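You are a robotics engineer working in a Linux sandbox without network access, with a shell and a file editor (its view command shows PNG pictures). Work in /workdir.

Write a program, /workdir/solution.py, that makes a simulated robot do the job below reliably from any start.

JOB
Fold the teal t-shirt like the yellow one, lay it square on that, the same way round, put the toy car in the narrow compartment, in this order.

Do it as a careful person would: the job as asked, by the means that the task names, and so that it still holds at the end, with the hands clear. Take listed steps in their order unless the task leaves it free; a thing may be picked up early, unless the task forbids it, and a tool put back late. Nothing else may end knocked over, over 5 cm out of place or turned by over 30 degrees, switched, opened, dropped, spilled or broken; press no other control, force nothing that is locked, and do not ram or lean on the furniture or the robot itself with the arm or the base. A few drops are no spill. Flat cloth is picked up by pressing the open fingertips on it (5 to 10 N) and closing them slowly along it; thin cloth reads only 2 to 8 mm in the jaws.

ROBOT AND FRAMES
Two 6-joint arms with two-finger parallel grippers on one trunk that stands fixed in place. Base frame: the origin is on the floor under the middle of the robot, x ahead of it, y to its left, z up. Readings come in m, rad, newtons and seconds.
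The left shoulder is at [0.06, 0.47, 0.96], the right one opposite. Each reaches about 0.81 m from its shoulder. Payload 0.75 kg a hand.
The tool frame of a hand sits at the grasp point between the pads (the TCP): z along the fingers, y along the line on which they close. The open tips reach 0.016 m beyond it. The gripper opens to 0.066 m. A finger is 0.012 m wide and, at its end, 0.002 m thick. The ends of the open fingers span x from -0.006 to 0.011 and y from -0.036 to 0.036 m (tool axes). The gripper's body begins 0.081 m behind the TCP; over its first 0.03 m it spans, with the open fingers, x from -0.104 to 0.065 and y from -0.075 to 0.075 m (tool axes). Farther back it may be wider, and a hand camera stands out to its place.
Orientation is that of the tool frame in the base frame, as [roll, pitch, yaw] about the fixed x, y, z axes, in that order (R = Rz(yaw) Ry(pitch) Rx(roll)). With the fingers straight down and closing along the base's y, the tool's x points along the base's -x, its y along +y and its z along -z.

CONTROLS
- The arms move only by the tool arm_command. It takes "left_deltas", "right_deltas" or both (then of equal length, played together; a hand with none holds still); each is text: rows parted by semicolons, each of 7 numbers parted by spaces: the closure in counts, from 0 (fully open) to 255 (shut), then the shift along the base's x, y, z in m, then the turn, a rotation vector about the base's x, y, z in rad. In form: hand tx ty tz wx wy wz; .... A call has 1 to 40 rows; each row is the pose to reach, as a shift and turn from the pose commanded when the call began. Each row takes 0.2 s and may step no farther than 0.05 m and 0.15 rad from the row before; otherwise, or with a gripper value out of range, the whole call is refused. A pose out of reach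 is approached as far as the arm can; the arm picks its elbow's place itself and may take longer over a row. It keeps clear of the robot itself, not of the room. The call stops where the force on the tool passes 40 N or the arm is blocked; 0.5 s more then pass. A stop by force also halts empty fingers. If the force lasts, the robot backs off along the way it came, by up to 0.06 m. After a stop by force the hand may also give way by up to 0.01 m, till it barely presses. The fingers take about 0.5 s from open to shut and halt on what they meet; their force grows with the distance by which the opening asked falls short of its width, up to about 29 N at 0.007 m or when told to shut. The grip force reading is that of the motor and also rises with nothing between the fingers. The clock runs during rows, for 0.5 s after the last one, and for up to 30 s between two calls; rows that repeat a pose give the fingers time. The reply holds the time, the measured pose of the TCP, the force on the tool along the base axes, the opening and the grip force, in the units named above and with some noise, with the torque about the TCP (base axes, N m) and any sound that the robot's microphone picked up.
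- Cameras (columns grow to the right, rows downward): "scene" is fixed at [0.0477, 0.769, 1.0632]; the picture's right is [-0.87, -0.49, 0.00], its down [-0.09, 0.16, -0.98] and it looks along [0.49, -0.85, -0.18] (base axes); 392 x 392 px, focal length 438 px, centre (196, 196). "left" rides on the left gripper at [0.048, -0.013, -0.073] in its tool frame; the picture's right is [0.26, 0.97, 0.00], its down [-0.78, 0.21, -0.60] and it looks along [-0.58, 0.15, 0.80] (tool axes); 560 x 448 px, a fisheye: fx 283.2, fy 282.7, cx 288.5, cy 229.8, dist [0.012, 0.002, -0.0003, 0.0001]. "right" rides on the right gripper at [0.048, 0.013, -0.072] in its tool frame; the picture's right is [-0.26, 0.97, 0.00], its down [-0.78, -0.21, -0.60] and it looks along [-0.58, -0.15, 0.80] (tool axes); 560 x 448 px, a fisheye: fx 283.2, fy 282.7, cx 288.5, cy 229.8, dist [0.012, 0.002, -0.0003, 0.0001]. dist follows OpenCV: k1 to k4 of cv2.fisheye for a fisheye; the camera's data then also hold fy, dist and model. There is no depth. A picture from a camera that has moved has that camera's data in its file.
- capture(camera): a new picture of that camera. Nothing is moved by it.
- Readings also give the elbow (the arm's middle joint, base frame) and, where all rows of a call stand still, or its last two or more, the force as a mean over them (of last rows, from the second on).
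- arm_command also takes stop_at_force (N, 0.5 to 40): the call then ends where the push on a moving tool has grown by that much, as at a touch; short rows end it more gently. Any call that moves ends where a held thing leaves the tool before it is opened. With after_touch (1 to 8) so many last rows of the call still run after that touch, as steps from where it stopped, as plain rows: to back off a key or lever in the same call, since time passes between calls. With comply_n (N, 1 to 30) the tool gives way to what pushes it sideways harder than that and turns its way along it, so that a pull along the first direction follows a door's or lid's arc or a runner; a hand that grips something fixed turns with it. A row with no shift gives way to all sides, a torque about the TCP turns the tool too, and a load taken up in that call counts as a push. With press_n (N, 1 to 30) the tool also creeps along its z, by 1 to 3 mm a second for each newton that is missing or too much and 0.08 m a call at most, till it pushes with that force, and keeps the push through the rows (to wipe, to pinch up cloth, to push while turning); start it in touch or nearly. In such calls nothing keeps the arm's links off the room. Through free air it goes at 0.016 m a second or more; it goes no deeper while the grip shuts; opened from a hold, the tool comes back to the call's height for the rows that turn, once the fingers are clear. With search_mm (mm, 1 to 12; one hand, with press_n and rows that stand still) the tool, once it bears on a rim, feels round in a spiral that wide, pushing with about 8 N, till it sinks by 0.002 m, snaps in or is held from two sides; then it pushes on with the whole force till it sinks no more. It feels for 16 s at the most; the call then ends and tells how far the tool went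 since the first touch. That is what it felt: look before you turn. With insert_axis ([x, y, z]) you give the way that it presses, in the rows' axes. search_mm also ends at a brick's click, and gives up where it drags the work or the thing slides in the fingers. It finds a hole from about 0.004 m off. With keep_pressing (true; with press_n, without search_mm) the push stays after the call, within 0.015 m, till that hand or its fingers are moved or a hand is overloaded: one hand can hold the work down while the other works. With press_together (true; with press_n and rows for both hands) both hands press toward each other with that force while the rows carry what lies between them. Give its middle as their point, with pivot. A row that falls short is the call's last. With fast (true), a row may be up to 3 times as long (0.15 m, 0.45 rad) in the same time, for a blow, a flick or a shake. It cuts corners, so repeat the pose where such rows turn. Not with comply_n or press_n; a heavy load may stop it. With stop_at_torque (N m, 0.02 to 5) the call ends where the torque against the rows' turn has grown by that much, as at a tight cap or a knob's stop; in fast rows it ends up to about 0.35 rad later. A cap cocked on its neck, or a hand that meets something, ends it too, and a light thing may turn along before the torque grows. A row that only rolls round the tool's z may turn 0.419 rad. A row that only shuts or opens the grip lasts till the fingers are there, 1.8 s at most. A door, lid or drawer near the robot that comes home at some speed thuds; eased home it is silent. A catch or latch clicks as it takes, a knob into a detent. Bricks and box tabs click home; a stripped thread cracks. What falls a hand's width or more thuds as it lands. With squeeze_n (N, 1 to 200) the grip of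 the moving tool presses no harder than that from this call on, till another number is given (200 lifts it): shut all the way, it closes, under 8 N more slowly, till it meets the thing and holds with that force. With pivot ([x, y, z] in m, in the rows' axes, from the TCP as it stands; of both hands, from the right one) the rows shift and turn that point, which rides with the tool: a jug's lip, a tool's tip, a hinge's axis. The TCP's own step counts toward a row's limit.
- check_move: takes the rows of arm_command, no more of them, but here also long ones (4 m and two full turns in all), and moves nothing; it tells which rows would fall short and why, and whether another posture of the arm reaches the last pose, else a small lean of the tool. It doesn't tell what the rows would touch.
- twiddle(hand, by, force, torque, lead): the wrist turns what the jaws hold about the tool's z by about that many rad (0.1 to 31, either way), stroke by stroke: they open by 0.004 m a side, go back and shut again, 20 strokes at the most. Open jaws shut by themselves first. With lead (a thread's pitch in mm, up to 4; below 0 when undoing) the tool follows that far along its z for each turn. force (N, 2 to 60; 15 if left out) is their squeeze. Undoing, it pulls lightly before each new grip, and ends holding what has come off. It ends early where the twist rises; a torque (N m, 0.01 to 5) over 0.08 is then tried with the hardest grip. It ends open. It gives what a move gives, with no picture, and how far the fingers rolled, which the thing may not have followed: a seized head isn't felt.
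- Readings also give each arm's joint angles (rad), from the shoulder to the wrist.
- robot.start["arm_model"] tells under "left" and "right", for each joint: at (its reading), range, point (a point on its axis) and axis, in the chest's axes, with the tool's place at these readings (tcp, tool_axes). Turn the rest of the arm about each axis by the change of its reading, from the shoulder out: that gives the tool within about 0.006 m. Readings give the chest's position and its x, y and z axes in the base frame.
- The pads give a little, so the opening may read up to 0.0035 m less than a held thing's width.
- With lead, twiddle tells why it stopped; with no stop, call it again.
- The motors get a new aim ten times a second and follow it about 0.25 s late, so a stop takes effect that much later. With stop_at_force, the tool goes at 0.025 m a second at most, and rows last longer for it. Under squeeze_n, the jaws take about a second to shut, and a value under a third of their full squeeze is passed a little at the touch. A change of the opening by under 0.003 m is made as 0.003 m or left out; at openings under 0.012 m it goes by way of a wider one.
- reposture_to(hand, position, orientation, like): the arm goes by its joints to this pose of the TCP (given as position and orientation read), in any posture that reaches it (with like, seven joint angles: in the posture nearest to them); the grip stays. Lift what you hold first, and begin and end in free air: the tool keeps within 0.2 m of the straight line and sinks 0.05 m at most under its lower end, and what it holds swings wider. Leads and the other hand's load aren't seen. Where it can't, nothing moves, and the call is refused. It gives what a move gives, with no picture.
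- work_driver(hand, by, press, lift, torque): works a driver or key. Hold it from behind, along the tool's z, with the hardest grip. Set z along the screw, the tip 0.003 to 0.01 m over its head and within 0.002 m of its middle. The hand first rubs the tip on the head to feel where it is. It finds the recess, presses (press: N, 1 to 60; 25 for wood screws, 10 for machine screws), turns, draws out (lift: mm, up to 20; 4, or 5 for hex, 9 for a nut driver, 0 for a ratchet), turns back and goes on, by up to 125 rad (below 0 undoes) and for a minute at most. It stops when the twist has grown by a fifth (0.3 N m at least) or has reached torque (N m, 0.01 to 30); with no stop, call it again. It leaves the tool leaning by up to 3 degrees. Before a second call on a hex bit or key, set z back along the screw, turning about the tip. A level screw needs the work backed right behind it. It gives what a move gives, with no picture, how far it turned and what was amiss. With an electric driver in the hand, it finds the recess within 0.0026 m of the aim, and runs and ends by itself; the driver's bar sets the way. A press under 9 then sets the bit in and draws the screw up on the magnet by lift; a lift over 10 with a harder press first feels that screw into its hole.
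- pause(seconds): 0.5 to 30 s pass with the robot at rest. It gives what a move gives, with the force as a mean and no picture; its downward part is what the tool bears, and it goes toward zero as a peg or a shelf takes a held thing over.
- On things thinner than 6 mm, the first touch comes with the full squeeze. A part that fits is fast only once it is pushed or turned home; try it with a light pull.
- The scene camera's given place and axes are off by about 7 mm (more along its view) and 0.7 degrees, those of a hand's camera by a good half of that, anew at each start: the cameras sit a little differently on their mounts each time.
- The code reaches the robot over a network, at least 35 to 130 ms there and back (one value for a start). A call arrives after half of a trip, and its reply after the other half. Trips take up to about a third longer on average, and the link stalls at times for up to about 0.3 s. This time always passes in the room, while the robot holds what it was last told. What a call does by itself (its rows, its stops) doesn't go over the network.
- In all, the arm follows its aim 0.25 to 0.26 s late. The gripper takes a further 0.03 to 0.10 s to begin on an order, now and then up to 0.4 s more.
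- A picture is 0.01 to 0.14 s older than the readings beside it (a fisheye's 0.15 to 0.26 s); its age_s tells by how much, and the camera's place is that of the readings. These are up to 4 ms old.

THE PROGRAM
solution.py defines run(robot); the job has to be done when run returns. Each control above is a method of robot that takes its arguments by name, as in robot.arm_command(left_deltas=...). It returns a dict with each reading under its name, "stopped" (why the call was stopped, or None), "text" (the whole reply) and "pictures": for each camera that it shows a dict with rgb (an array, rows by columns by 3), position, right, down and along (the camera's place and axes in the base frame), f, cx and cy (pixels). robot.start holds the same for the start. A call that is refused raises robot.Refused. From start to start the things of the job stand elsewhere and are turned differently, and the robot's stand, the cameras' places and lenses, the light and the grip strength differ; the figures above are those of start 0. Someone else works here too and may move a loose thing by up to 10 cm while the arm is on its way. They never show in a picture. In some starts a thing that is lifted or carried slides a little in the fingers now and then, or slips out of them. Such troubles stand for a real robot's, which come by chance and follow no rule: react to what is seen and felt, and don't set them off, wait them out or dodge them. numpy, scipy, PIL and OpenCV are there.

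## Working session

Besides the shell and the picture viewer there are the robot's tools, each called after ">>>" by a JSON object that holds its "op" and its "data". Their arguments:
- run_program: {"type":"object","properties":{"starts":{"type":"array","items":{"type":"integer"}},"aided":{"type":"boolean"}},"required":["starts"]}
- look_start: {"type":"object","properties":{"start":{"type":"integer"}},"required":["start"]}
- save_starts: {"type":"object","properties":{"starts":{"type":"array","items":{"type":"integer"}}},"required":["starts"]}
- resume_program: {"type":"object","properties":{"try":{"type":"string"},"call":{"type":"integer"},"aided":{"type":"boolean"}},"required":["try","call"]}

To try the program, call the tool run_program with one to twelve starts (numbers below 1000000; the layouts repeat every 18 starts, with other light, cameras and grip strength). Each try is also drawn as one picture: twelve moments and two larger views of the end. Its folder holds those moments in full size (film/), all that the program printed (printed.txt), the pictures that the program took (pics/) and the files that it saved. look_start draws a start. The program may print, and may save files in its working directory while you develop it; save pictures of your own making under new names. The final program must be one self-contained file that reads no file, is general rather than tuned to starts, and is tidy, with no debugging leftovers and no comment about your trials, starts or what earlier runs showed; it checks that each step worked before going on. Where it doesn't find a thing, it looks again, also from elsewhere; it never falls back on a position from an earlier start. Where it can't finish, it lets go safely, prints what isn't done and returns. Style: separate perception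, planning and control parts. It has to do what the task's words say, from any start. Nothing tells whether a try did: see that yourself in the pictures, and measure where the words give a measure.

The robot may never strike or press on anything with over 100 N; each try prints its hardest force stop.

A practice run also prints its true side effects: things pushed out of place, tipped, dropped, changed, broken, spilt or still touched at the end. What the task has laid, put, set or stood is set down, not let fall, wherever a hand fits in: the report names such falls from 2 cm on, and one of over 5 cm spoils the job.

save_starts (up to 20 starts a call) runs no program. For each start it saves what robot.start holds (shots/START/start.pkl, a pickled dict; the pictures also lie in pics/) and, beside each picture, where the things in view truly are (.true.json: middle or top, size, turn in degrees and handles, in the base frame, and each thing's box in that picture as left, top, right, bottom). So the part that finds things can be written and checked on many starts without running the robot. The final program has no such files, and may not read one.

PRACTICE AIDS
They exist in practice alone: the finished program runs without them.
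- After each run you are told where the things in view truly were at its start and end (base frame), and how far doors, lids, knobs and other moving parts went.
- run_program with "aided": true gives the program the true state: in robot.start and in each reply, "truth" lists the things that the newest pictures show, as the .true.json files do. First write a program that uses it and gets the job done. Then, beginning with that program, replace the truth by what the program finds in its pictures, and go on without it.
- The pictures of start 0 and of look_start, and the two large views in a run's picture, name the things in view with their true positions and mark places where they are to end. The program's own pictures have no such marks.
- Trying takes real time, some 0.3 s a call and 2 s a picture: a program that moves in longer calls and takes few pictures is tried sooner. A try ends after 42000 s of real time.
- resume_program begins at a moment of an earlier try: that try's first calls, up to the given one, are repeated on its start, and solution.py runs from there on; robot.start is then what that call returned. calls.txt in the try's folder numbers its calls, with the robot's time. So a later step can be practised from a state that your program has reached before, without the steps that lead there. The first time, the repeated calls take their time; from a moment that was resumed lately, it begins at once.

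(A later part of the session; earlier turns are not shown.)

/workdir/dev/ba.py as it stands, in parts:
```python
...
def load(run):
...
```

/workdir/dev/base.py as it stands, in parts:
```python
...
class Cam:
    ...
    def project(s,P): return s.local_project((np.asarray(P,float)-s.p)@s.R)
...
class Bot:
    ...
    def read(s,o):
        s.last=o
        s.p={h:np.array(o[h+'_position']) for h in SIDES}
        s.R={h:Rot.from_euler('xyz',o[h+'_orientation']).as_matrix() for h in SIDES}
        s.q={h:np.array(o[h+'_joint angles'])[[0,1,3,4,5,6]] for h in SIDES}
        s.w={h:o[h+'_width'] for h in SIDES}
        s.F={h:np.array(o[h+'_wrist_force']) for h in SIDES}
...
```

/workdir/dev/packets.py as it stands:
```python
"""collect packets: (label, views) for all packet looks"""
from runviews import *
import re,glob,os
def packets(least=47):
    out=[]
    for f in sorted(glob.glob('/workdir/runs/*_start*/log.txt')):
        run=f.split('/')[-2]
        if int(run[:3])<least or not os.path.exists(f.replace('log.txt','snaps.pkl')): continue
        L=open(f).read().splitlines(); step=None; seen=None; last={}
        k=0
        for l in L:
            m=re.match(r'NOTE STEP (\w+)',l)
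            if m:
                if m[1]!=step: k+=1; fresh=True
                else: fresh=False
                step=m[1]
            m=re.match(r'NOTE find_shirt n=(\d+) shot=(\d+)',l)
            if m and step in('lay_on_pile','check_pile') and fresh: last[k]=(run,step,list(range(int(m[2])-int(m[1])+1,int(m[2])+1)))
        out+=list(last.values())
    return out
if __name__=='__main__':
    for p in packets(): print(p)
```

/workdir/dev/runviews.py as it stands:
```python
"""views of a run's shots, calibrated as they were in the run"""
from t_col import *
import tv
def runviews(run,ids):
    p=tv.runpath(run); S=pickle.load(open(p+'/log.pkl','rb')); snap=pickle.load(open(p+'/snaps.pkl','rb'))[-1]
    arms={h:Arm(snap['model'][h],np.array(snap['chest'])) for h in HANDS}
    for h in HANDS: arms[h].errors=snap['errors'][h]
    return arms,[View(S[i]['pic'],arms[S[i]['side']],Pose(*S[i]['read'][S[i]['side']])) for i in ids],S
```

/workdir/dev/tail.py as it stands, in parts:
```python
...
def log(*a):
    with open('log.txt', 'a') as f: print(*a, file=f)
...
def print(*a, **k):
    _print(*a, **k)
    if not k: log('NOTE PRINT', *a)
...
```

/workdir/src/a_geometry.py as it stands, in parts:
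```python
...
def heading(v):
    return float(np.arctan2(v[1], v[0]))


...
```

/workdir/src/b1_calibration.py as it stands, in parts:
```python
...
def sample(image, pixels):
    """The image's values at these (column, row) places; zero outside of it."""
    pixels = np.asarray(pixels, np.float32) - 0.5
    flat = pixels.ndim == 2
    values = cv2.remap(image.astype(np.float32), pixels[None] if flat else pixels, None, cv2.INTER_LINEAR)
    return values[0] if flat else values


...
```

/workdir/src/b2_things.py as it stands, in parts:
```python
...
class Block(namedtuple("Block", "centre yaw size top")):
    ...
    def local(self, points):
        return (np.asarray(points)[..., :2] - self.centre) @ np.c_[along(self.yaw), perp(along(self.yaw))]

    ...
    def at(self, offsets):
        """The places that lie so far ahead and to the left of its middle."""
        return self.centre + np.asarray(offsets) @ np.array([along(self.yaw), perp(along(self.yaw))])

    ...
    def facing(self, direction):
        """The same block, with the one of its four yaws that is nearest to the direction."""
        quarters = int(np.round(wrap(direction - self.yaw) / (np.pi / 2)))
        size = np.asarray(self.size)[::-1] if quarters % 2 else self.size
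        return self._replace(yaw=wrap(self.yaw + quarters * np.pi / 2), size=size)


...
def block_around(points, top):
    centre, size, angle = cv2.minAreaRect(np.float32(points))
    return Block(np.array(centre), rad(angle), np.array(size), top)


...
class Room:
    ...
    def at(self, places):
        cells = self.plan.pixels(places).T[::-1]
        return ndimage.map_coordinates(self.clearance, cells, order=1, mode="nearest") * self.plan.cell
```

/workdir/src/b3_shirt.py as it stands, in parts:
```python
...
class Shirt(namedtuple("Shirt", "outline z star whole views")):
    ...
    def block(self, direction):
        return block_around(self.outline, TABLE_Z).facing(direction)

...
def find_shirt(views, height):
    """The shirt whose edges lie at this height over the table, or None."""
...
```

View /workdir/dev/t.png

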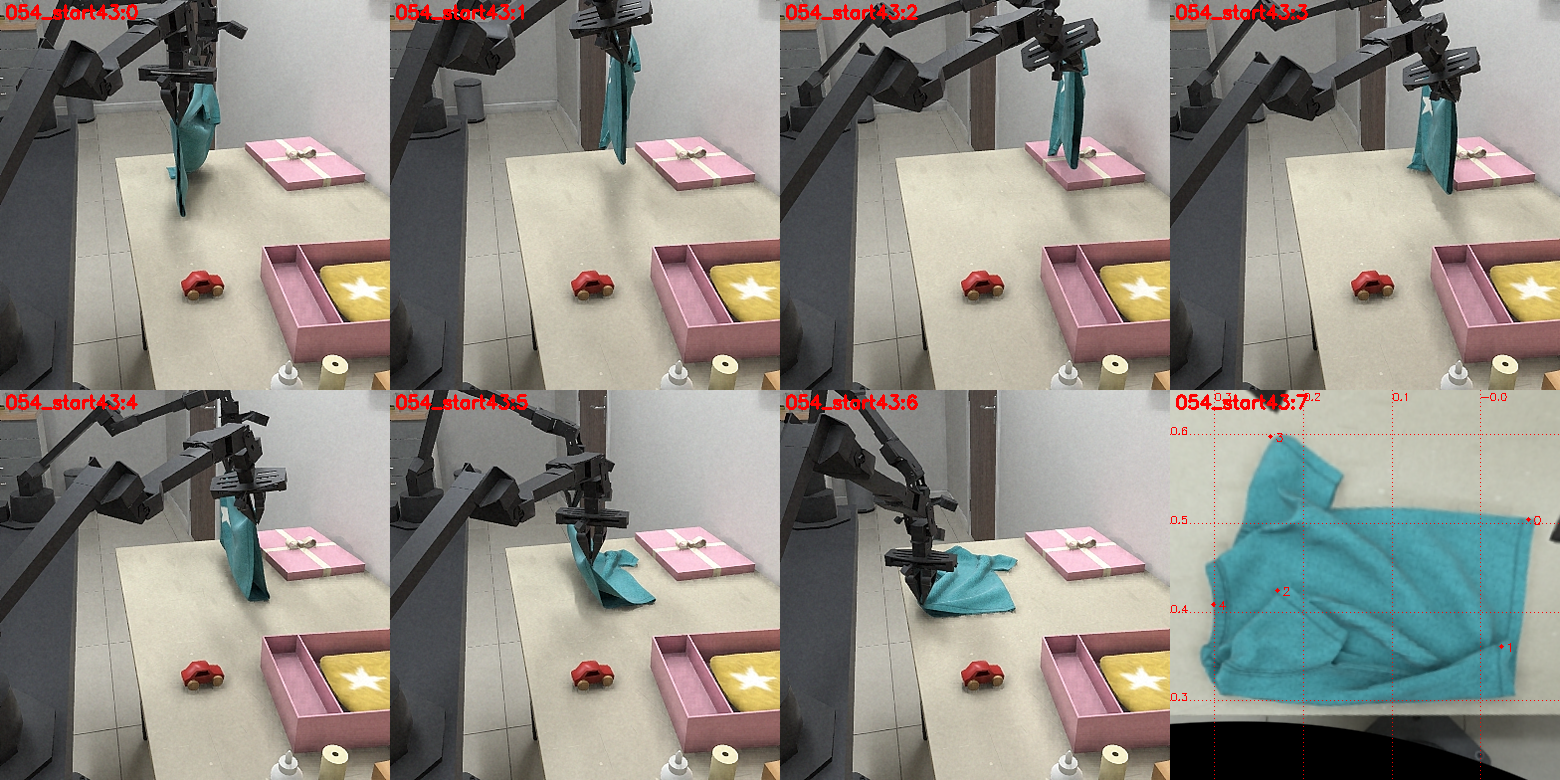

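```bash
cd /workdir/dev; cat > t_hem.py <<'E'
from packets import *
C=pickle.load(open('packs.pkl','rb'))
for k,c in C.items():
    if int(k[0][:3])<int(sys.argv[1]) or not c['truth']: continue
    t=c['truth'][0]; b=block_around(c['outline'],0).facing(0.0)
    loc=lambda p:(b.local(np.array(p)[:2])-[b.size[0]/2,0])
    L=open(f'/workdir/runs/{k[0]}/log.txt').read()
    strip=re.findall(r'size=\[(.*?)\]',L.split('STEP fold_across')[1].split('NOTE STEP')[0])[-1]
    print(k[0],k[1][0],'strip',strip,'size',b.size.round(3),'hem',*[(loc(p)*1000).round().astype(int) for p in t['own_corners'][:2]],'slv',*[(loc(p)*1000).round().astype(int) for p in t['own_corners'][2:]],'neck',(loc(t['neck'])*1000).round().astype(int),'top %.3f'%(t['top_z']-(0.74 if k[1][0]=='l' else 0.785)))
E
python3 t_hem.py 53; python3 - <<'E'
import pickle
S=pickle.load(open('/workdir/runs/053_start43/log.pkl','rb'))
seen=set()
for s in S:
    for t in s['truth'] or []:
        if t['name'] not in seen and ('shirt' in t['name'] or 'goal' in t['name'] or 'box' in t['name']): seen.add(t['name']); print(t)
E
```

```text
053_start36 l strip 0.15  0.377 size [0.189 0.194] hem [-43  29] [-44   7] slv [-110   -2] [-101   10] neck [-8 23] top 0.050
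053_start36 c strip 0.15  0.377 size [0.184 0.192] hem [-35  32] [-95  55] slv [-120  -20] [-95   1] neck [-4 31] top 0.057
053_start37 l strip 0.161 0.383 size [0.197 0.203] hem [-50  38] [-59   6] slv [-98 -14] [-126   34] neck [-10  39] top 0.039
053_start37 c strip 0.161 0.383 size [0.199 0.199] hem [-41  17] [-71  36] slv [-110  -29] [-116   23] neck [-21  36] top 0.049
053_start38 l strip 0.143 0.371 size [0.184 0.16 ] hem [-37  49] [-42 -11] slv [-96  49] [-54 -12] neck [-16  37] top 0.060
053_start39 l strip 0.155 0.383 size [0.191 0.197] hem [-37  14] [-40   4] slv [-90 -26] [-116   26] neck [6 5] top 0.045
053_start39 c strip 0.155 0.383 size [0.182 0.197] hem [-37  14] [-42   5] slv [-93 -21] [-116   29] neck [-5  6] top 0.047
053_start40 l strip 0.16  0.377 size [0.192 0.189] hem [-58  30] [-62  -4] slv [-77  -9] [-116   35] neck [-11  16] top 0.054
053_start40 c strip 0.16  0.377 size [0.19  0.201] hem [-47  31] [-63   2] slv [-77  -3] [-117   39] neck [-7 17] top 0.051
053_start41 l strip 0.154 0.381 size [0.198 0.19 ] hem [-41  24] [-60  -2] slv [-63  -9] [-110    8] neck [-7 25] top 0.039
053_start41 c strip 0.154 0.381 size [0.19  0.177] hem [-36  25] [-58  -3] slv [-63  -3] [-105   11] neck [-10  24] top 0.049
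053_start43 l strip 0.157 0.372 size [0.194 0.182] hem [-42  28] [-68 -26] slv [-89   8] [-111   27] neck [-17  29] top 0.057
053_start43 c strip 0.157 0.372 size [0.186 0.184] hem [-32  23] [-73 -30] slv [-87   6] [-107   17] neck [-8 29] top 0.054
053_start44 l strip 0.166 0.387 size [0.2   0.206] hem [-53   9] [-64  -9] slv [-100  -16] [-123   18] neck [-8 13] top 0.039
053_start45 l strip 0.142 0.372 size [0.185 0.166] hem [-38  55] [-32   7] slv [-82  23] [-127   -6] neck [-31  12] top 0.052
053_start45 c strip 0.142 0.372 size [0.168 0.179] hem [-26  71] [-88  55] slv [-66  36] [-117    6] neck [-6 46] top 0.064
053_start46 l strip 0.159 0.378 size [0.195 0.196] hem [-52  37] [-53 -14] slv [-85  -4] [-111   43] neck [-7 26] top 0.039
053_start46 c strip 0.159 0.378 size [0.189 0.189] hem [-53  39] [-52  -9] slv [-85   4] [-111   47] neck [-9 28] top 0.048
053_start48 l strip 0.151 0.383 size [0.196 0.195] hem [-38  14] [-46   8] slv [-79  -1] [-112   17] neck [-28  11] top 0.038
053_start48 c strip 0.151 0.383 size [0.196 0.18 ] hem [-107  -64] [-72  -8] slv [-84  -3] [-137   33] neck [ 2 19] top 0.049
053_start51 l strip 0.159 0.364 size [0.188 0.169] hem [-36  45] [-56 -22] slv [-72  25] [-110   12] neck [-14  32] top 0.057
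{'name': 'teal t-shirt', 'centre': [0.474, 0.234, 0.762], 'corners': [[0.38, 0.197, 0.747], [0.51, 0.127, 0.753], [0.568, 0.248, 0.744], [0.39, 0.33, 0.742]], 'top_z': 0.799, 'own_corners': [[0.391, 0.259, 0.742], [0.439, 0.158, 0.741], [0.499, 0.15, 0.741], [0.403, 0.331, 0.741]], 'lies_open': 0.26, 'neck': [0.53, 0.21, 0.742]}
{'name': 'pink gift box', 'centre': [0.656, -0.389, 0.774], 'size': [0.216, 0.312, 0.068], 'yaw': -96.0, 'tilt': 0, 'foot_top_z': [0.74, 0.808]}
{'name': 'folded yellow t-shirt', 'centre': [0.689, -0.392, 0.774], 'size': [0.18, 0.199, 0.02], 'yaw': -96.0, 'tilt': 0, 'foot_top_z': [0.764, 0.785]}
{'name': 'folded white t-shirt', 'centre': [0.688, -0.393, 0.754], 'size': [0.18, 0.199, 0.02], 'yaw': -96.0, 'tilt': 0, 'foot_top_z': [0.741, 0.766]}
```

```bash
cd /workdir/dev; cat > t_strip.py <<'E'
"""strips after the side fold and after the swing, with true points"""
from runviews import *
import re,glob
ims=[];lab=[]
for run in sys.argv[1:]:
    L=open(f'/workdir/runs/{run}/log.txt').read().split('NOTE STEP ')
    for part in [p for p in L if p.startswith('fold_across')][:2]:
        m=re.findall(r'find_shirt n=(\d+) shot=(\d+)',part)[-1]; ids=list(range(int(m[1])-int(m[0])+1,int(m[1])+1))
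        arms,V,S=runviews(run,ids); sh=find_shirt(V,0.008)
        t=[t for t in S[ids[0]]['truth'] if t['name'].startswith('teal')][0]
        b=sh.block(heading(np.array(t['neck'][:2])-sh.block(0).centre))
        u,v=np.meshgrid(np.arange(0.21,-0.21,-0.001),np.arange(0.11,-0.11,-0.001),indexing='ij')
        P=np.dstack([b.at(np.dstack([u,v]).reshape(-1,2)).reshape(*u.shape,2),np.full(u.shape,0.752)])
        w=max(V,key=lambda w:sample(~w.hidden,w.project(P)).sum()); px=w.project(P)
        im=np.ascontiguousarray(np.dstack([sample(w.rgb[...,k],px) for k in (2,1,0)]).astype(np.uint8))
        pts=[b.local(np.array(p[:2])) for p in t['own_corners']+[t['neck']]]
        for i,p in enumerate(pts):
            c=(int((0.11-p[1])*1000),int((0.21-p[0])*1000)); cv2.circle(im,c,3,(0,0,255),-1); cv2.putText(im,str(i),c,0,0.5,(0,0,255))
        print(run,b.size.round(3),*[(p*1000).round().astype(int) for p in pts])
        ims.append(im); lab.append(run.replace('start',''))
W=7
H=[np.hstack(ims[i:i+W]+[np.zeros_like(ims[0])]*(W-len(ims[i:i+W]))) for i in range(0,len(ims),W)] if [cv2.putText(im,l,(2,14),0,0.5,(0,0,255),1) for im,l in zip(ims,lab)] else 0
cv2.imwrite('/workdir/dev/t.png',np.vstack(H))
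E
ls ../runs/053*/log.pkl; python3 t_strip.py $(ls ../runs/053*/log.pkl | cut -d/ -f3 | head -10)
```

```text
../runs/053_start38/log.pkl
../runs/053_start39/log.pkl
../runs/053_start40/log.pkl
../runs/053_start43/log.pkl
../runs/053_start44/log.pkl
../runs/053_start45/log.pkl
../runs/053_start51/log.pkl
053_start38 [0.371 0.143] [-163  -52] [-162   -1] [ 91 -60] [80 16] [166 -45]
053_start38 [0.368 0.144] [-164  -48] [-161    8] [ 83 -61] [75 16] [158 -48]
053_start39 [0.383 0.155] [-184  -18] [-180   -7] [101 -30] [71 48] [180 -16]
053_start39 [0.381 0.156] [-178  -14] [-174   -5] [101 -27] [71 51] [179 -15]
053_start40 [0.377 0.16 ] [-170  -39] [-169    6] [ 93 -48] [76 46] [173 -32]
053_start40 [0.374 0.16 ] [-165  -36] [-159    0] [ 92 -46] [75 47] [172 -30]
053_start43 [0.372 0.157] [-172  -41] [-151    8] [ 93 -66] [73 40] [163 -55]
053_start43 [0.367 0.162] [-173  -40] [-158   13] [ 83 -67] [68 38] [152 -60]
053_start44 [0.387 0.166] [-177  -53] [-172    7] [102 -38] [69 50] [177 -14]
053_start44 [0.382 0.167] [-174  -24] [-161   -2] [105 -38] [73 50] [181 -18]
053_start45 [0.372 0.142] [-167  -51] [-170  -11] [ 97 -52] [94 58] [171 -31]
053_start45 [0.366 0.144] [-163  -47] [-167  -10] [ 93 -49] [93 60] [167 -31]
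053_start51 [0.364 0.159] [-173  -56] [-166   22] [ 89 -57] [82 47] [163 -46]
053_start51 [0.363 0.158] [-170  -47] [-159   20] [ 85 -54] [82 50] [159 -47]
```

View /workdir/dev/t.png

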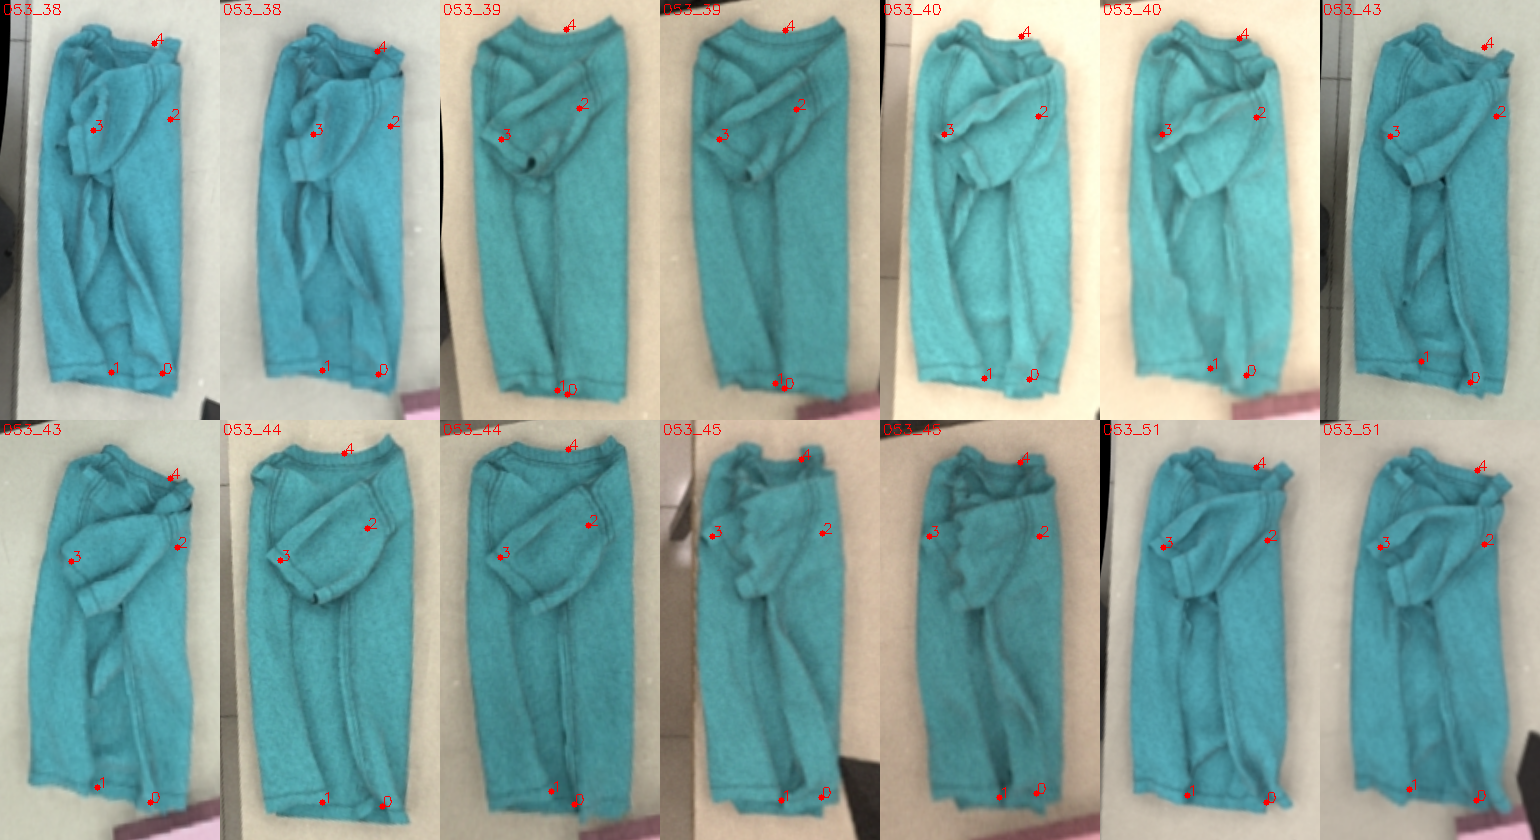

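```bash
cd /workdir; grep -n -B12 -A14 "NOTE STOP" runs/053_start51/log.txt | cut -c1-230; echo; grep -B14 -A22 "car was not caught" runs/053_start36/log.txt | cut -c1-200
```

```text
200-  #158 t=295.5 (2980s) pinch left tip=[0.4077 0.1896 0.7645] e=[ 0.3 -0.1 -0.5] eR=[ 0.  -0.   0.3] w=0.0299 m=0.32 F=[3.0, -2.6, 4.8]
201-  #159 t=297.0 (3020s) move left tip=[0.4086 0.1891 0.743 ] e=[ 2.3 -1.2  5. ] eR=[-0.4 -0.6  0.3] w=0.0302 m=0.57 F=[1.6, -1.9, 12.9]
202-  #160 t=299.2 (3090s) _logged_set left tip=[0.409  0.1889 0.7428] e=[ 2.7 -1.4  4.8] eR=[-0.6 -0.5  0.4] w=0.0062 m=0.57 F=[-3.5, 2.1, 11.7]
203-NOTE SHUT {'left': (0.0062, [0.409, 0.189, 0.743])}
204-  #161 t=303.5 (3214s) move left tip=[0.4214 0.121  1.3379] e=[ 1.4  1.  -2.1] eR=[0.2 0.5 0.3] w=0.006 m=0.48 F=[-9.8, 10.2, -19.3]
205-  shot 40 right [[0.464, 0.143, 1.254], [0.399, 0.096, 1.137], [0.447, 0.111, 1.194], [0.442, 0.101, 1.312]] [0.483, 0.137, 1.271] 1.383
206-  #164 t=308.8 (3365s) move right tip=[0.2488 0.0321 0.9671] e=[-0.6 -0.5 -2.9] eR=[-0.1  0.6  0.2] w=0.066 m=0.24 F=[-0.3, -13.9, 0.7]
207-  shot 41 right [[0.464, 0.143, 1.254], [0.4, 0.096, 1.137], [0.447, 0.111, 1.193], [0.443, 0.101, 1.311]] [0.483, 0.137, 1.27] 1.382
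208-NOTE hanging_ends ([[0.402, 0.085, 1.147]], array([0.422, 0.12 , 1.339]))
209-  #167 t=313.1 (3495s) move right tip=[0.4095 0.0878 1.1369] e=[ 0.8 -0.7 -5.1] eR=[-0.1  0.4  0.1] w=0.0551 m=0.71 F=[-6.7, -19.5, -6.0]
210-  #168 t=314.5 (3538s) _logged_set right tip=[0.4102 0.0897 1.136 ] e=[ 1.5  1.2 -5.9] eR=[-0.3  0.6  0.1] w=0.0018 m=0.71 F=[-4.8, -19.0, -0.3]
211-NOTE SHUT {'right': (0.0018, [0.41, 0.09, 1.136])}
212:NOTE STOP 317.9 stopped in row 14 (left hand): the force on the tool passed its limit at 40 N (the readings are from after the stop); the commanded pose is now the measured one
213-  #170 t=323.8 (3821s) move left tip=[0.2679 0.1874 0.7746] e=[-2.1  8.2 14.6] eR=[ 0.  -2.3  1.5] w=0.0052 m=0.17 F=[2.7, -2.6, 5.0]
214-  #170 t=323.8 (3821s) move right tip=[ 0.2751 -0.0097  0.7745] e=[ 5.1 -9.7 14.5] eR=[ 0.2 -1.1 -1. ] w=0.0018 m=0.18 F=[1.2, 3.1, 5.1]
215-  #171 t=325.1 (3852s) _logged_set left tip=[0.2664 0.1874 0.7727] e=[-3.6  8.3 12.7] eR=[-0.2 -2.3  1.5] w=0.0302 m=0.56 F=[0.7, 0.1, 5.2]
216-  #172 t=326.5 (3886s) move left tip=[0.2649 0.1866 0.8698] e=[-5.1  7.4  9.8] eR=[ 0.3 -1.9  1. ] w=0.0302 m=0.64 F=[-1.5, 0.4, -7.2]
217-  #173 t=328.8 (3929s) views_of left tip=[0.3401 0.1302 1.1091] e=[-0.6  8.6  8. ] eR=[ 0.6 -1.9  1. ] w=0.066 m=0.29 F=[-13.2, 15.0, -11.8]
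218-  shot 42 left [[0.357, 0.178, 0.742], [0.273, -0.009, 0.773], [0.421, 0.151, 0.741], [0.346, 0.164, 0.754]] [0.402, 0.209, 0.742] 0.806
219-NOTE find_shirt n=1 shot=42 c=[0.336 0.144] yaw=33 size=[0.262 0.184] fill=0.61 star=[0.3548 0.1571] whole=False
220-NOTE fit_pattern [0.636 0.096] 100 fit=0.58
221-NOTE PRINT Trouble in spread: the shirt has not come to lie open on its back
222-  #176 t=331.5 (3972s) _logged_set left tip=[0.3406 0.131  1.1111] e=[-0.1  9.4 10. ] eR=[ 0.9 -2.   1.2] w=0.04 m=0.29 F=[-12.2, 15.9, -13.1]
223-  #177 t=332.9 (3993s) move left tip=[0.3393 0.1308 1.2121] e=[-1.4  9.2 11.1] eR=[ 0.5 -1.4  1.6] w=0.04 m=0.17 F=[-11.2, 13.6, -16.8]
224-  #178 t=333.8 (4004s) move right tip=[ 0.2745 -0.01    0.7736] e=[  4.5 -10.   13.6] eR=[ 0.2 -1.1 -1.2] w=0.0018 m=0.43 F=[2.4, 3.5, 4.2]
225-  #179 t=335.8 (4025s) _logged_set right tip=[ 0.2726 -0.011   0.7715] e=[  2.6 -11.   11.5] eR=[-0.2 -0.9 -0.9] w=0.0398 m=0.43 F=[-5.5, -13.2, 2.9]
226-  #180 t=337.7 (4027s) move right tip=[ 0.2745 -0.0083  0.9083] e=[ 4.5 -8.3  8.3] eR=[-0.3 -1.  -0.9] w=0.0398 m=0.48 F=[0.0, -1.1, -8.9]

NOTE packet_fault None size=[0.189 0.194] star=[-0.015 -0.005] out=0.003 creases=0
NOTE box_for_laying c=[ 0.4  -0.23] yaw=15 size=[0.31  0.212]
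  #122 t=251.4 (3106s) make_room_for left tip=[0.3317 0.4195 1.0476] e=[ 1.6 -0.5 -2.4] eR=[0.1 0.3 0.2] w=0.0659 m=0.45 F=[10.7, -2.2, 6.5]
  #123 t=253.0 (3108s) views_of right tip=[ 0.4527 -0.213   0.9792] e=[ 0.1 -0.  -1.8] eR=[-0.  -0.1  0.2] w=0.0659 m=0.69 F=[-13.3, -8.1, -5.1]
  shot 31 right [[0.537, 0.159, 0.753], [0.537, 0.137, 0.746], [0.472, 0.124, 0.752], [0.48, 0.136, 0.746]] [0.572, 0.155, 0.742] 0.79
NOTE find_car c=[ 0.473 -0.251] yaw=116 size=[0.074 0.041]
NOTE parking_place c=[ 0.384 -0.028] yaw=60 size=[0.074 0.041]
  #126 t=257.7 (3116s) carry_car right tip=[ 0.4724 -0.2516  0.8633] e=[-0.4 -0.5 -1.7] eR=[ 0.1  0.5 -0.5] w=0.0659 m=0.72 F=[2.3, 0.3, 4.9]
  shot 32 right [[0.537, 0.159, 0.753], [0.537, 0.137, 0.746], [0.472, 0.124, 0.752], [0.48, 0.136, 0.746]] [0.572, 0.155, 0.742] 0.79
NOTE find_car c=[ 0.474 -0.255] yaw=115 size=[0.074 0.041]
  #129 t=260.6 (3121s) move right tip=[ 0.4729 -0.2561  0.7983] e=[-0.6 -1.2 -1.7] eR=[ 0.1  0.3 -0.2] w=0.0562 m=0.64 F=[1.5, 1.8, 4.8]
  #130 t=261.8 (3123s) move right tip=[ 0.473  -0.2536  0.7549] e=[-1.1  0.1 -1.8] eR=[ 0.2  0.3 -0.2] w=0.0562 m=0.56 F=[2.5, 0.9, 4.3]
  #131 t=263.5 (3125s) _logged_set right tip=[ 0.4721 -0.2541  0.7529] e=[-2.1 -0.4 -3.8] eR=[-0.   0.4 -0.4] w=0.0 m=0.56 F=[2.6, 0.9, 3.1]
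NOTE SHUT {'right': (0.0, [0.472, -0.254, 0.753])}
NOTE PRINT Trouble in lay_on_pile: the car was not caught
  #132 t=264.5 (3126s) _logged_set left tip=[0.3304 0.4213 1.0465] e=[ 0.3  1.3 -3.5] eR=[0.2 0.4 0.3] w=0.04 m=0.63 F=[7.5, 0.7, 2.3]
  #132 t=264.5 (3126s) _logged_set right tip=[ 0.4721 -0.2543  0.7529] e=[-2.  -0.5 -3.8] eR=[-0.2  0.3 -0.4] w=0.04 m=0.56 F=[-6.4, -4.1, 3.0]
  #133 t=266.0 (3128s) move left tip=[0.3294 0.4217 1.1486] e=[-0.8  1.7 -1.4] eR=[-0.1 -0.1  0.1] w=0.04 m=0.29 F=[-9.7, 2.7, -10.5]
  #133 t=266.0 (3128s) move right tip=[ 0.4739 -0.2541  0.8512] e=[-0.2 -0.3 -5.5] eR=[-0.2  0.3 -0.4] w=0.04 m=0.61 F=[0.2, 1.1, -7.0]
NOTE STEP lay_on_pile after call 135 t=269.6 real=3133
  #136 t=271.1 (3135s) make_room_for left tip=[0.3323 0.4186 1.0471] e=[ 2.2 -1.4 -2.9] eR=[0.1 0.4 0.2] w=0.0659 m=0.53 F=[10.4, -1.9, 6.4]
  #137 t=273.0 (3137s) views_of right tip=[ 0.5733 -0.3071  1.0846] e=[-0.5  0.6 -3. ] eR=[-0.1  0.4 -0.1] w=0.0659 m=0.43 F=[-18.6, -6.1, -9.1]
  shot 33 right [[0.537, 0.159, 0.753], [0.537, 0.137, 0.746], [0.472, 0.124, 0.752], [0.48, 0.136, 0.746]] [0.572, 0.155, 0.742] 0.79
  #140 t=276.4 (3143s) views_of right tip=[ 0.5868 -0.3428  1.0808] e=[ 1.2 -1.2 -2.8] eR=[-0.3  0.2 -0.2] w=0.0659 m=0.34 F=[-1.8, 0.0, 0.9]
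  shot 34 right [[0.537, 0.159, 0.753], [0.537, 0.137, 0.746], [0.472, 0.124, 0.752], [0.48, 0.136, 0.746]] [0.572, 0.155, 0.742] 0.79
NOTE find_box c=[ 0.72  -0.303] yaw=8 size=[0.304 0.212]
NOTE find_pile c=[ 0.745 -0.298] yaw=7 size=[0.178 0.164]
NOTE find_compartment c=[ 0.598 -0.32 ] yaw=8 size=[0.058 0.206]
  #143 t=280.5 (3150s) make_room_for right tip=[ 0.3011 -0.2477  0.9967] e=[ 1.1  2.3 -3.3] eR=[-0.1  0.4 -0.1] w=0.0659 m=0.47 F=[8.7, 8.1, 3.6]
  #144 t=283.1 (3154s) views_of left tip=[0.4372 0.1057 1.0316] e=[-1.4 -0.6 -2.8] eR=[ 0.4  0.2 -0. ] w=0.0659 m=0.41 F=[-17.6, 17.3, -11.5]
  shot 35 left [[0.537, 0.159, 0.753], [0.537, 0.137, 0.746], [0.472, 0.124, 0.752], [0.48, 0.136, 0.746]] [0.572, 0.155, 0.742] 0.79
NOTE find_shirt n=1 shot=35 c=[0.488 0.127] yaw=4 size=[0.191 0.193] fill=0.84 star=[0.472  0.1212] whole=True
  #147 t=286.6 (3160s) views_of left tip=[0.4549 0.1537 1.0245] e=[ 1.  -0.7 -6.6] eR=[0.6 0.5 0.3] w=0.0659 m=0.41 F=[20.5, -16.3, 7.2]
  shot 36 left [[0.537, 0.159, 0.753], [0.537, 0.137, 0.746], [0.472, 0.124, 0.752], [0.48, 0.136, 0.746]] [0.572, 0.155, 0.742] 0.79
NOTE find_shirt n=2 shot=36 c=[0.485 0.126] yaw=2 size=[0.189 0.195] fill=0.85 star=[0.4718 0.1205] whole=True
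NOTE packet_fault None size=[0.189 0.195] star=[-0.014 -0.005] out=0.002 creases=0
NOTE box_for_laying c=[ 0.4  -0.23] yaw=15 size=[0.31  0.212]
```

```bash
cd /workdir; cat src/a_geometry.py; cat dev/t_m.py
```

```text
"""Fold the teal t-shirt, lay it on the yellow one and put the toy car in the narrow compartment."""
import itertools
import re
from collections import namedtuple

import cv2
import numpy as np
from scipy import ndimage
from scipy.optimize import least_squares, minimize
from scipy.spatial import cKDTree
from scipy.spatial.transform import Rotation

# =====================================================================================
# Geometry
# =====================================================================================

HANDS = ("left", "right")
TABLE_Z = 0.74
TIP = 0.016                     # the fingertips lie this far beyond the TCP
FULL_OPENING = 0.066
UP = np.array([0.0, 0.0, 1.0])
FINGERS_DOWN = np.diag([-1.0, 1.0, -1.0])
rad = np.radians

Pose = namedtuple("Pose", "tip R")      # the point between the fingertips and the tool's axes


class Failure(Exception):
    """A step that could not be done."""


def unit(v):
    v = np.asarray(v, float)
    return v / max(np.linalg.norm(v), 1e-12)


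def rot(w):
    return cv2.Rodrigues(np.asarray(w, float).reshape(3, 1))[0]


def rotvec(R):
    return Rotation.from_matrix(R).as_rotvec()


def nearest_rotation(M):
    u, _, v = np.linalg.svd(M)
    return u @ v


def wrap(angle):
    return (angle + np.pi) % (2 * np.pi) - np.pi


def heading(v):
    return float(np.arctan2(v[1], v[0]))


def along(angle):
    return np.array([np.cos(angle), np.sin(angle)])


def perp(v):
    return np.array([-v[1], v[0]])


def dist(a, b):
    return float(np.linalg.norm(np.asarray(a, float) - b))


def above(xy, height):
    return np.array([xy[0], xy[1], TABLE_Z + height])


def tool_axes(yaw, lean=0.0, toward=None):
    """Fingers down with the camera facing `yaw`, the tips then swung by `lean` to `toward`."""
    toward = yaw if toward is None else toward
    return rot(lean * np.array([np.sin(toward), -np.cos(toward), 0.0])) @ rot(UP * yaw) @ FINGERS_DOWN


def between(a, b, t):
    return Pose(a.tip + t * (b.tip - a.tip), rot(t * rotvec(b.R @ a.R.T)) @ a.R)


class Arm:
    """Kinematics of one arm, and the errors between its readings and its true pose."""

    LINK_MASSES = (0.8, 0.8, 0.9)

    def __init__(self, model, chest):
        real = [0, 1, 3, 4, 5, 6]
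        self.q0 = np.array(model["at"])[real]
        self.limits = np.array(model["range"])[real]
        self.points = np.array(model["point"])[real] + chest
        self.axes = np.array([unit(a) for a in np.array(model["axis"])[real]])
        self.p0 = np.array(model["tcp"]) + chest
        self.R0 = nearest_rotation(np.array(model["tool_axes"]).T)
        self.shoulder = self.points[1]
        upper = self.points[2] - self.points[1]
        self.lengths = (np.linalg.norm(upper), dist(self.points[4], self.points[2]),
                        dist(self.p0, self.points[4]))
        self.sign = np.sign(self.axes[0, 2])
        self.bend = np.arctan2(upper[:2] @ along(self.sign * self.q0[0]), upper[2]) - self.q0[1]
        self.limits[2, 0] = self.bend + 0.1
        self.errors = np.zeros(18)      # joint offsets, joint sags, camera turn, camera shift

    def frames(self, q):
        """Points on the joints' axes, these axes, and the TCP's place and axes."""
        R, t, points, axes = np.eye(3), np.zeros(3), [], []
        for point, axis, angle in zip(self.points, self.axes, q - self.q0):
            points.append(R @ point + t)
            axes.append(R @ axis)
            turn = rot(axis * angle)
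            t, R = R @ (point - turn @ point) + t, R @ turn
        return np.array(points), np.array(axes), R @ self.p0 + t, R @ self.R0

    def forward(self, q):
        p, R = self.frames(q)[2:]
        return Pose(p + TIP * R[:, 2], R)

    def inverse(self, pose):
        """The joint angles for a pose; those of the stretched arm if it lies too far."""
        l1, l2, l3 = self.lengths
        z = pose.R[:, 2]
        wrist = pose.tip - (l3 + TIP) * z - self.shoulder
        swing, reach = heading(wrist), np.clip(np.linalg.norm(wrist), abs(l1 - l2) + 1e-6, l1 + l2 - 1e-6)
        upper = (np.arctan2(np.hypot(*wrist[:2]), wrist[2])
                 - np.arccos((l1 ** 2 + reach ** 2 - l2 ** 2) / (2 * l1 * reach)))
        lower = upper + np.pi - np.arccos((l1 ** 2 + l2 ** 2 - reach ** 2) / (2 * l1 * l2))
        side = np.append(perp(along(swing)), 0.0)
        forearm = np.append(along(swing) * np.sin(lower), np.cos(lower))
        hinge = unit(np.cross(forearm, z))
        return np.array([
            self.sign * swing, upper - self.bend, lower - upper + self.bend,
            self.sign * np.arctan2(np.cross(side, hinge) @ forearm, side @ hinge),
            np.arccos(np.clip(forearm @ z, -1, 1)),
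            self.sign * np.arctan2(np.cross(hinge, pose.R[:, 1]) @ z, hinge @ pose.R[:, 1])])

    def margin(self, pose):
        """The angle by which the nearest joint stays off its limit; below zero if out of reach."""
        q = self.inverse(pose)
        return float(min((q - self.limits[:, 0]).min(), (self.limits[:, 1] - q).min(), q[4] - 0.1))

    def gravity_torque(self, q):
        points, axes, _, R = self.frames(q)
        centres = [(points[1] + points[2]) / 2, (points[2] + points[4]) / 2, points[4] + 0.09 * R[:, 2]]
        torque = np.zeros(6)
        for centre, mass, last in zip(centres, self.LINK_MASSES, (1, 2, 5)):
            moments = np.cross(centre - points[:last + 1], -9.81 * mass * UP)
            torque[:last + 1] += (moments * axes[:last + 1]).sum(1)
        return torque

    def joint_error(self, q):
        return self.errors[:6] + self.errors[6:12] * self.gravity_torque(q)

    def true_pose(self, read):
        q = self.inverse(read)
        return self.forward(q + self.joint_error(q))

    def bearing(self, point):
        return heading(np.asarray(point)[:2] - self.shoulder[:2])

    def radius(self, point):
        return np.linalg.norm(np.asarray(point)[..., :2] - self.shoulder[:2], axis=-1)


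class Camera:
    """A picture with the place and the lens of its camera."""

    def __init__(self, picture):
        self.rgb = picture["rgb"]
        self.p = np.array(picture["position"], float)
        self.R = nearest_rotation(np.array([picture["right"], picture["down"], picture["along"]]).T)
        self.focal = np.array([picture["f"], picture.get("fy", picture["f"])])
        self.centre = np.array([picture["cx"], picture["cy"]])
        self.k = np.array(picture["dist"]) if "dist" in picture else None

    def stretch(self, angle):
        a2 = angle * angle
        return 1 + a2 * (self.k[0] + a2 * (self.k[1] + a2 * (self.k[2] + a2 * self.k[3])))

    def project(self, points):
        local = (np.asarray(points, float) - self.p) @ self.R
        if self.k is None:
            return local[..., :2] / np.maximum(local[..., 2:], 1e-6) * self.focal + self.centre
        off_axis = np.hypot(local[..., 0], local[..., 1])
        angle = np.arctan2(off_axis, local[..., 2])
        scale = angle * self.stretch(angle) / np.maximum(off_axis, 1e-9)
        return local[..., :2] * scale[..., None] * self.focal + self.centre

    def own_rays(self, pixels):
        m = (np.asarray(pixels, float) - self.centre) / self.focal
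        bent = np.maximum(np.linalg.norm(m, axis=-1), 1e-9)
        angle = np.arctan(bent)
        if self.k is not None:
            for _ in range(6):
                angle = bent / self.stretch(angle)
        return np.concatenate([m * (np.sin(angle) / bent)[..., None], np.cos(angle)[..., None]], -1)

    def rays(self, pixels):
        return self.own_rays(pixels) @ self.R.T

    def on_plane(self, pixels, z):
        d = self.rays(pixels)
        return self.p + d * ((z - self.p[2]) / d[..., 2])[..., None]
from h import *
S=pickle.load(open('/workdir/shots/0/start.pkl','rb')); arms={h:Arm(S['arm_model'][h],np.array(S['chest position'])) for h in HANDS}
def ms(W): return {h:[round(arms[h].margin(p),2) for p in W[h]] for h in W}
for near in (0.235,0.285,0.335):
    bench=Bench(near,-0.05,0.47); print('near',near)
    x=np.clip(near+0.015,0.27,0.35)
    held={'left':pinching(arms['left'],np.array([x+0.25,0.19]),rad(-50)),'right':reaching(arms['right'],above((x,0.0),0.02),rad(60))}
    W,t=curtain_lay(arms,bench,held); print(' curtain',ms(W))
    strip=Block(np.array([near+0.215,0.135]),rad(-11),np.array([0.38,0.16]),0.74)
    sc=side_scoops(strip,strip.at([(FLIP_HOLD-0.19,0.08),(FLIP_HOLD-0.19,-0.08)]),SQUARELY)
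    print(' scoop',ms({h:[scooping(arms[h],*sc[h],d,z,0.045) for d,z in((-0.02,0.14),(-0.014,0),(0.022,0))] for h in HANDS}))
    held={h:scooping(arms[h],*sc[h],0.022,0.008,0) for h in HANDS}; W=collar_flip(arms,bench,strip,held)
    for h in HANDS: W[h]+=[backed(W[h][-1],0.06),raised(backed(W[h][-1],0.06),0.08)]
    print(' flip',ms(W),W['right'][-3].tip)
    packet=Block(np.array([W['right'][-3].tip[0]+FLIP_HOLD-0.1,0.13]),0.0,np.array([0.195,0.18]),0.74)
    sc=side_scoops(packet,packet.at([(0.025,0.09),(0.025,-0.09)]),ASLANT)
    P={h:[scooping(arms[h],*sc[h],d,z,0.064) for d,z in((-0.02,0.14),(-0.014,0),(0.035,0))] for h in HANDS}
    print(' carry scoop',packet.centre,ms(P),[np.degrees(np.arccos(-p.R[2,2])).round() for p in P['right']])
print([arms['right'].inverse(p).round(2) for p in P['right']], arms['right'].limits.T)
```

```bash
cd /workdir; grep -E "find_car|STEP|not caught" runs/053_start36/log.txt | cut -c1-200; grep -l "folded anew" runs/0[45]*/log.txt | while read f; do echo $f; grep -E "NOTE (PRINT|STEP spread|STEP fold_side|hanging_ends|corner_to)" $f | cut -c6-130; done | tail -90
```

```text
NOTE STEP survey after call 2 t=2.5 real=3
NOTE find_car c=[ 0.475 -0.253] yaw=114 size=[0.074 0.041]
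NOTE STEP spread after call 34 t=34.5 real=202
NOTE STEP fold_side after call 67 t=127.6 real=1570
NOTE STEP fold_across after call 83 t=165.3 real=2183
NOTE STEP fold_across after call 94 t=190.3 real=2479
NOTE STEP lay_on_pile after call 107 t=221.4 real=3062
NOTE find_car c=[ 0.473 -0.251] yaw=116 size=[0.074 0.041]
NOTE find_car c=[ 0.474 -0.255] yaw=115 size=[0.074 0.041]
NOTE PRINT Trouble in lay_on_pile: the car was not caught
NOTE STEP lay_on_pile after call 135 t=269.6 real=3133
NOTE find_car c=[ 0.396 -0.212] yaw=111 size=[0.074 0.041]
NOTE find_car c=[ 0.396 -0.213] yaw=110 size=[0.074 0.041]
NOTE find_car c=[ 0.389 -0.023] yaw=86 size=[0.074 0.041]
NOTE STEP lay_on_pile after call 174 t=333.0 real=3242
NOTE STEP check_pile after call 195 t=375.6 real=3967
NOTE STEP stow_car after call 211 t=398.6 real=4005
NOTE find_car c=[ 0.389 -0.022] yaw=88 size=[0.074 0.041]
NOTE find_car c=[ 0.385 -0.023] yaw=86 size=[0.074 0.041]
NOTE STEP stow_car after call 244 t=456.7 real=4127
NOTE find_car c=[ 0.607 -0.317] yaw=96 size=[0.074 0.041]
NOTE find_car c=[ 0.6   -0.314] yaw=96 size=[0.074 0.041]
NOTE STEP tidy_up after call 253 t=467.8 real=4146
hanging_ends ([[0.542, 0.13, 0.994]], array([0.524, 0.119, 1.338]))
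PRINT Trouble in spread: the right arm does not reach [0.55 0.13 0.99]
STEP spread after call 159 t=296.1 real=1856
corner_to_lift (array([0.526, 0.02 ]), 70)
PRINT Trouble in spread: the left arm does not reach [0.52 0.03 0.73]
STEP spread after call 171 t=318.4 real=1931
corner_to_lift (array([0.47 , 0.058]), 33)
hanging_ends ([[0.553, 0.083, 0.949], [0.559, 0.144, 0.965]], array([0.525, 0.119, 1.337]))
STEP fold_side after call 203 t=385.2 real=2939
PRINT undone []
runs/052_start19/log.txt
STEP spread after call 34 t=32.0 real=112
corner_to_lift (array([0.404, 0.329]), 80)
hanging_ends ([[0.484, 0.057, 0.924], [0.488, 0.106, 0.928]], array([0.474, 0.12 , 1.336]))
STEP fold_side after call 67 t=118.0 real=1146
PRINT The shirt is folded anew: it does not lie flat on its front with one side folded
STEP spread after call 74 t=126.9 real=1161
PRINT halted
runs/052_start28/log.txt
STEP spread after call 34 t=32.1 real=100
corner_to_lift (array([0.505, 0.536]), 82)
hanging_ends ([[0.5, 0.111, 0.929], [0.5, 0.047, 0.933]], array([0.474, 0.119, 1.337]))
STEP fold_side after call 96 t=159.2 real=1279
PRINT The shirt is folded anew: its sides are not folded in
STEP spread after call 122 t=209.1 real=1753
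PRINT halted
runs/052_start6/log.txt
STEP spread after call 34 t=31.4 real=103
corner_to_lift (array([0.308, 0.221]), 79)
hanging_ends ([[0.421, 0.124, 0.918], [0.424, 0.067, 0.918]], array([0.42 , 0.12 , 1.338]))
STEP fold_side after call 67 t=118.5 real=1199
PRINT The shirt is folded anew: it does not lie square on the yellow one
STEP spread after call 181 t=317.7 real=2939
PRINT halted
runs/053_start38/log.txt
STEP spread after call 34 t=32.1 real=193
corner_to_lift (array([0.368, 0.457]), 81)
hanging_ends ([[0.423, 0.055, 0.921], [0.421, 0.116, 0.925]], array([0.425, 0.12 , 1.337]))
STEP fold_side after call 67 t=123.8 real=1515
PRINT The shirt is folded anew: it is creased
STEP spread after call 130 t=246.1 real=2978
corner_to_lift (array([0.399, 0.178]), 69)
hanging_ends ([[0.415, 0.095, 1.141]], array([0.426, 0.12 , 1.337]))
PRINT Trouble in spread: the shirt has not come to lie open on its back
STEP spread after call 161 t=302.1 real=4019
PRINT halted
runs/053_start40/log.txt
STEP spread after call 34 t=33.9 real=202
corner_to_lift (array([0.42 , 0.439]), 80)
hanging_ends ([[0.481, 0.054, 0.926], [0.485, 0.113, 0.93]], array([0.478, 0.118, 1.334]))
STEP fold_side after call 67 t=125.4 real=1541
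PRINT The shirt is folded anew: it is not of the yellow one's size
STEP spread after call 181 t=345.1 real=3997
PRINT halted
runs/053_start43/log.txt
STEP spread after call 34 t=32.2 real=203
corner_to_lift (array([0.388, 0.325]), 82)
hanging_ends ([[0.443, 0.124, 0.93], [0.442, 0.059, 0.93]], array([0.424, 0.119, 1.338]))
STEP fold_side after call 67 t=125.1 real=1545
PRINT The shirt is folded anew: its collar is tucked in
STEP spread after call 196 t=349.4 real=3807
PRINT halted
runs/053_start44/log.txt
STEP spread after call 34 t=34.0 real=210
corner_to_lift (array([0.471, 0.384]), 80)
hanging_ends ([[0.479, 0.05, 0.922], [0.481, 0.098, 0.926]], array([0.473, 0.117, 1.334]))
STEP fold_side after call 96 t=173.0 real=1868
PRINT The shirt is folded anew: it is not of the yellow one's size
STEP spread after call 150 t=287.0 real=3193
PRINT halted
runs/053_start45/log.txt
STEP spread after call 34 t=31.8 real=210
corner_to_lift (array([0.445, 0.328]), 80)
hanging_ends ([[0.429, 0.038, 0.92], [0.429, 0.092, 0.924]], array([0.419, 0.119, 1.336]))
STEP fold_side after call 67 t=124.3 real=1383
PRINT The shirt is folded anew: its collar is tucked in
STEP spread after call 201 t=356.4 real=3930
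PRINT halted
runs/053_start51/log.txt
STEP spread after call 34 t=34.5 real=211
corner_to_lift (array([0.292, 0.331]), 79)
hanging_ends ([[0.43, 0.116, 0.933], [0.433, 0.058, 0.933]], array([0.42 , 0.12 , 1.337]))
STEP fold_side after call 96 t=167.2 real=1566
PRINT The shirt is folded anew: its collar is tucked in
STEP spread after call 150 t=280.8 real=2948
corner_to_lift (array([0.399, 0.198]), 71)
hanging_ends ([[0.402, 0.085, 1.147]], array([0.422, 0.12 , 1.339]))
PRINT Trouble in spread: the shirt has not come to lie open on its back
STEP spread after call 182 t=341.3 real=4032
PRINT halted
```

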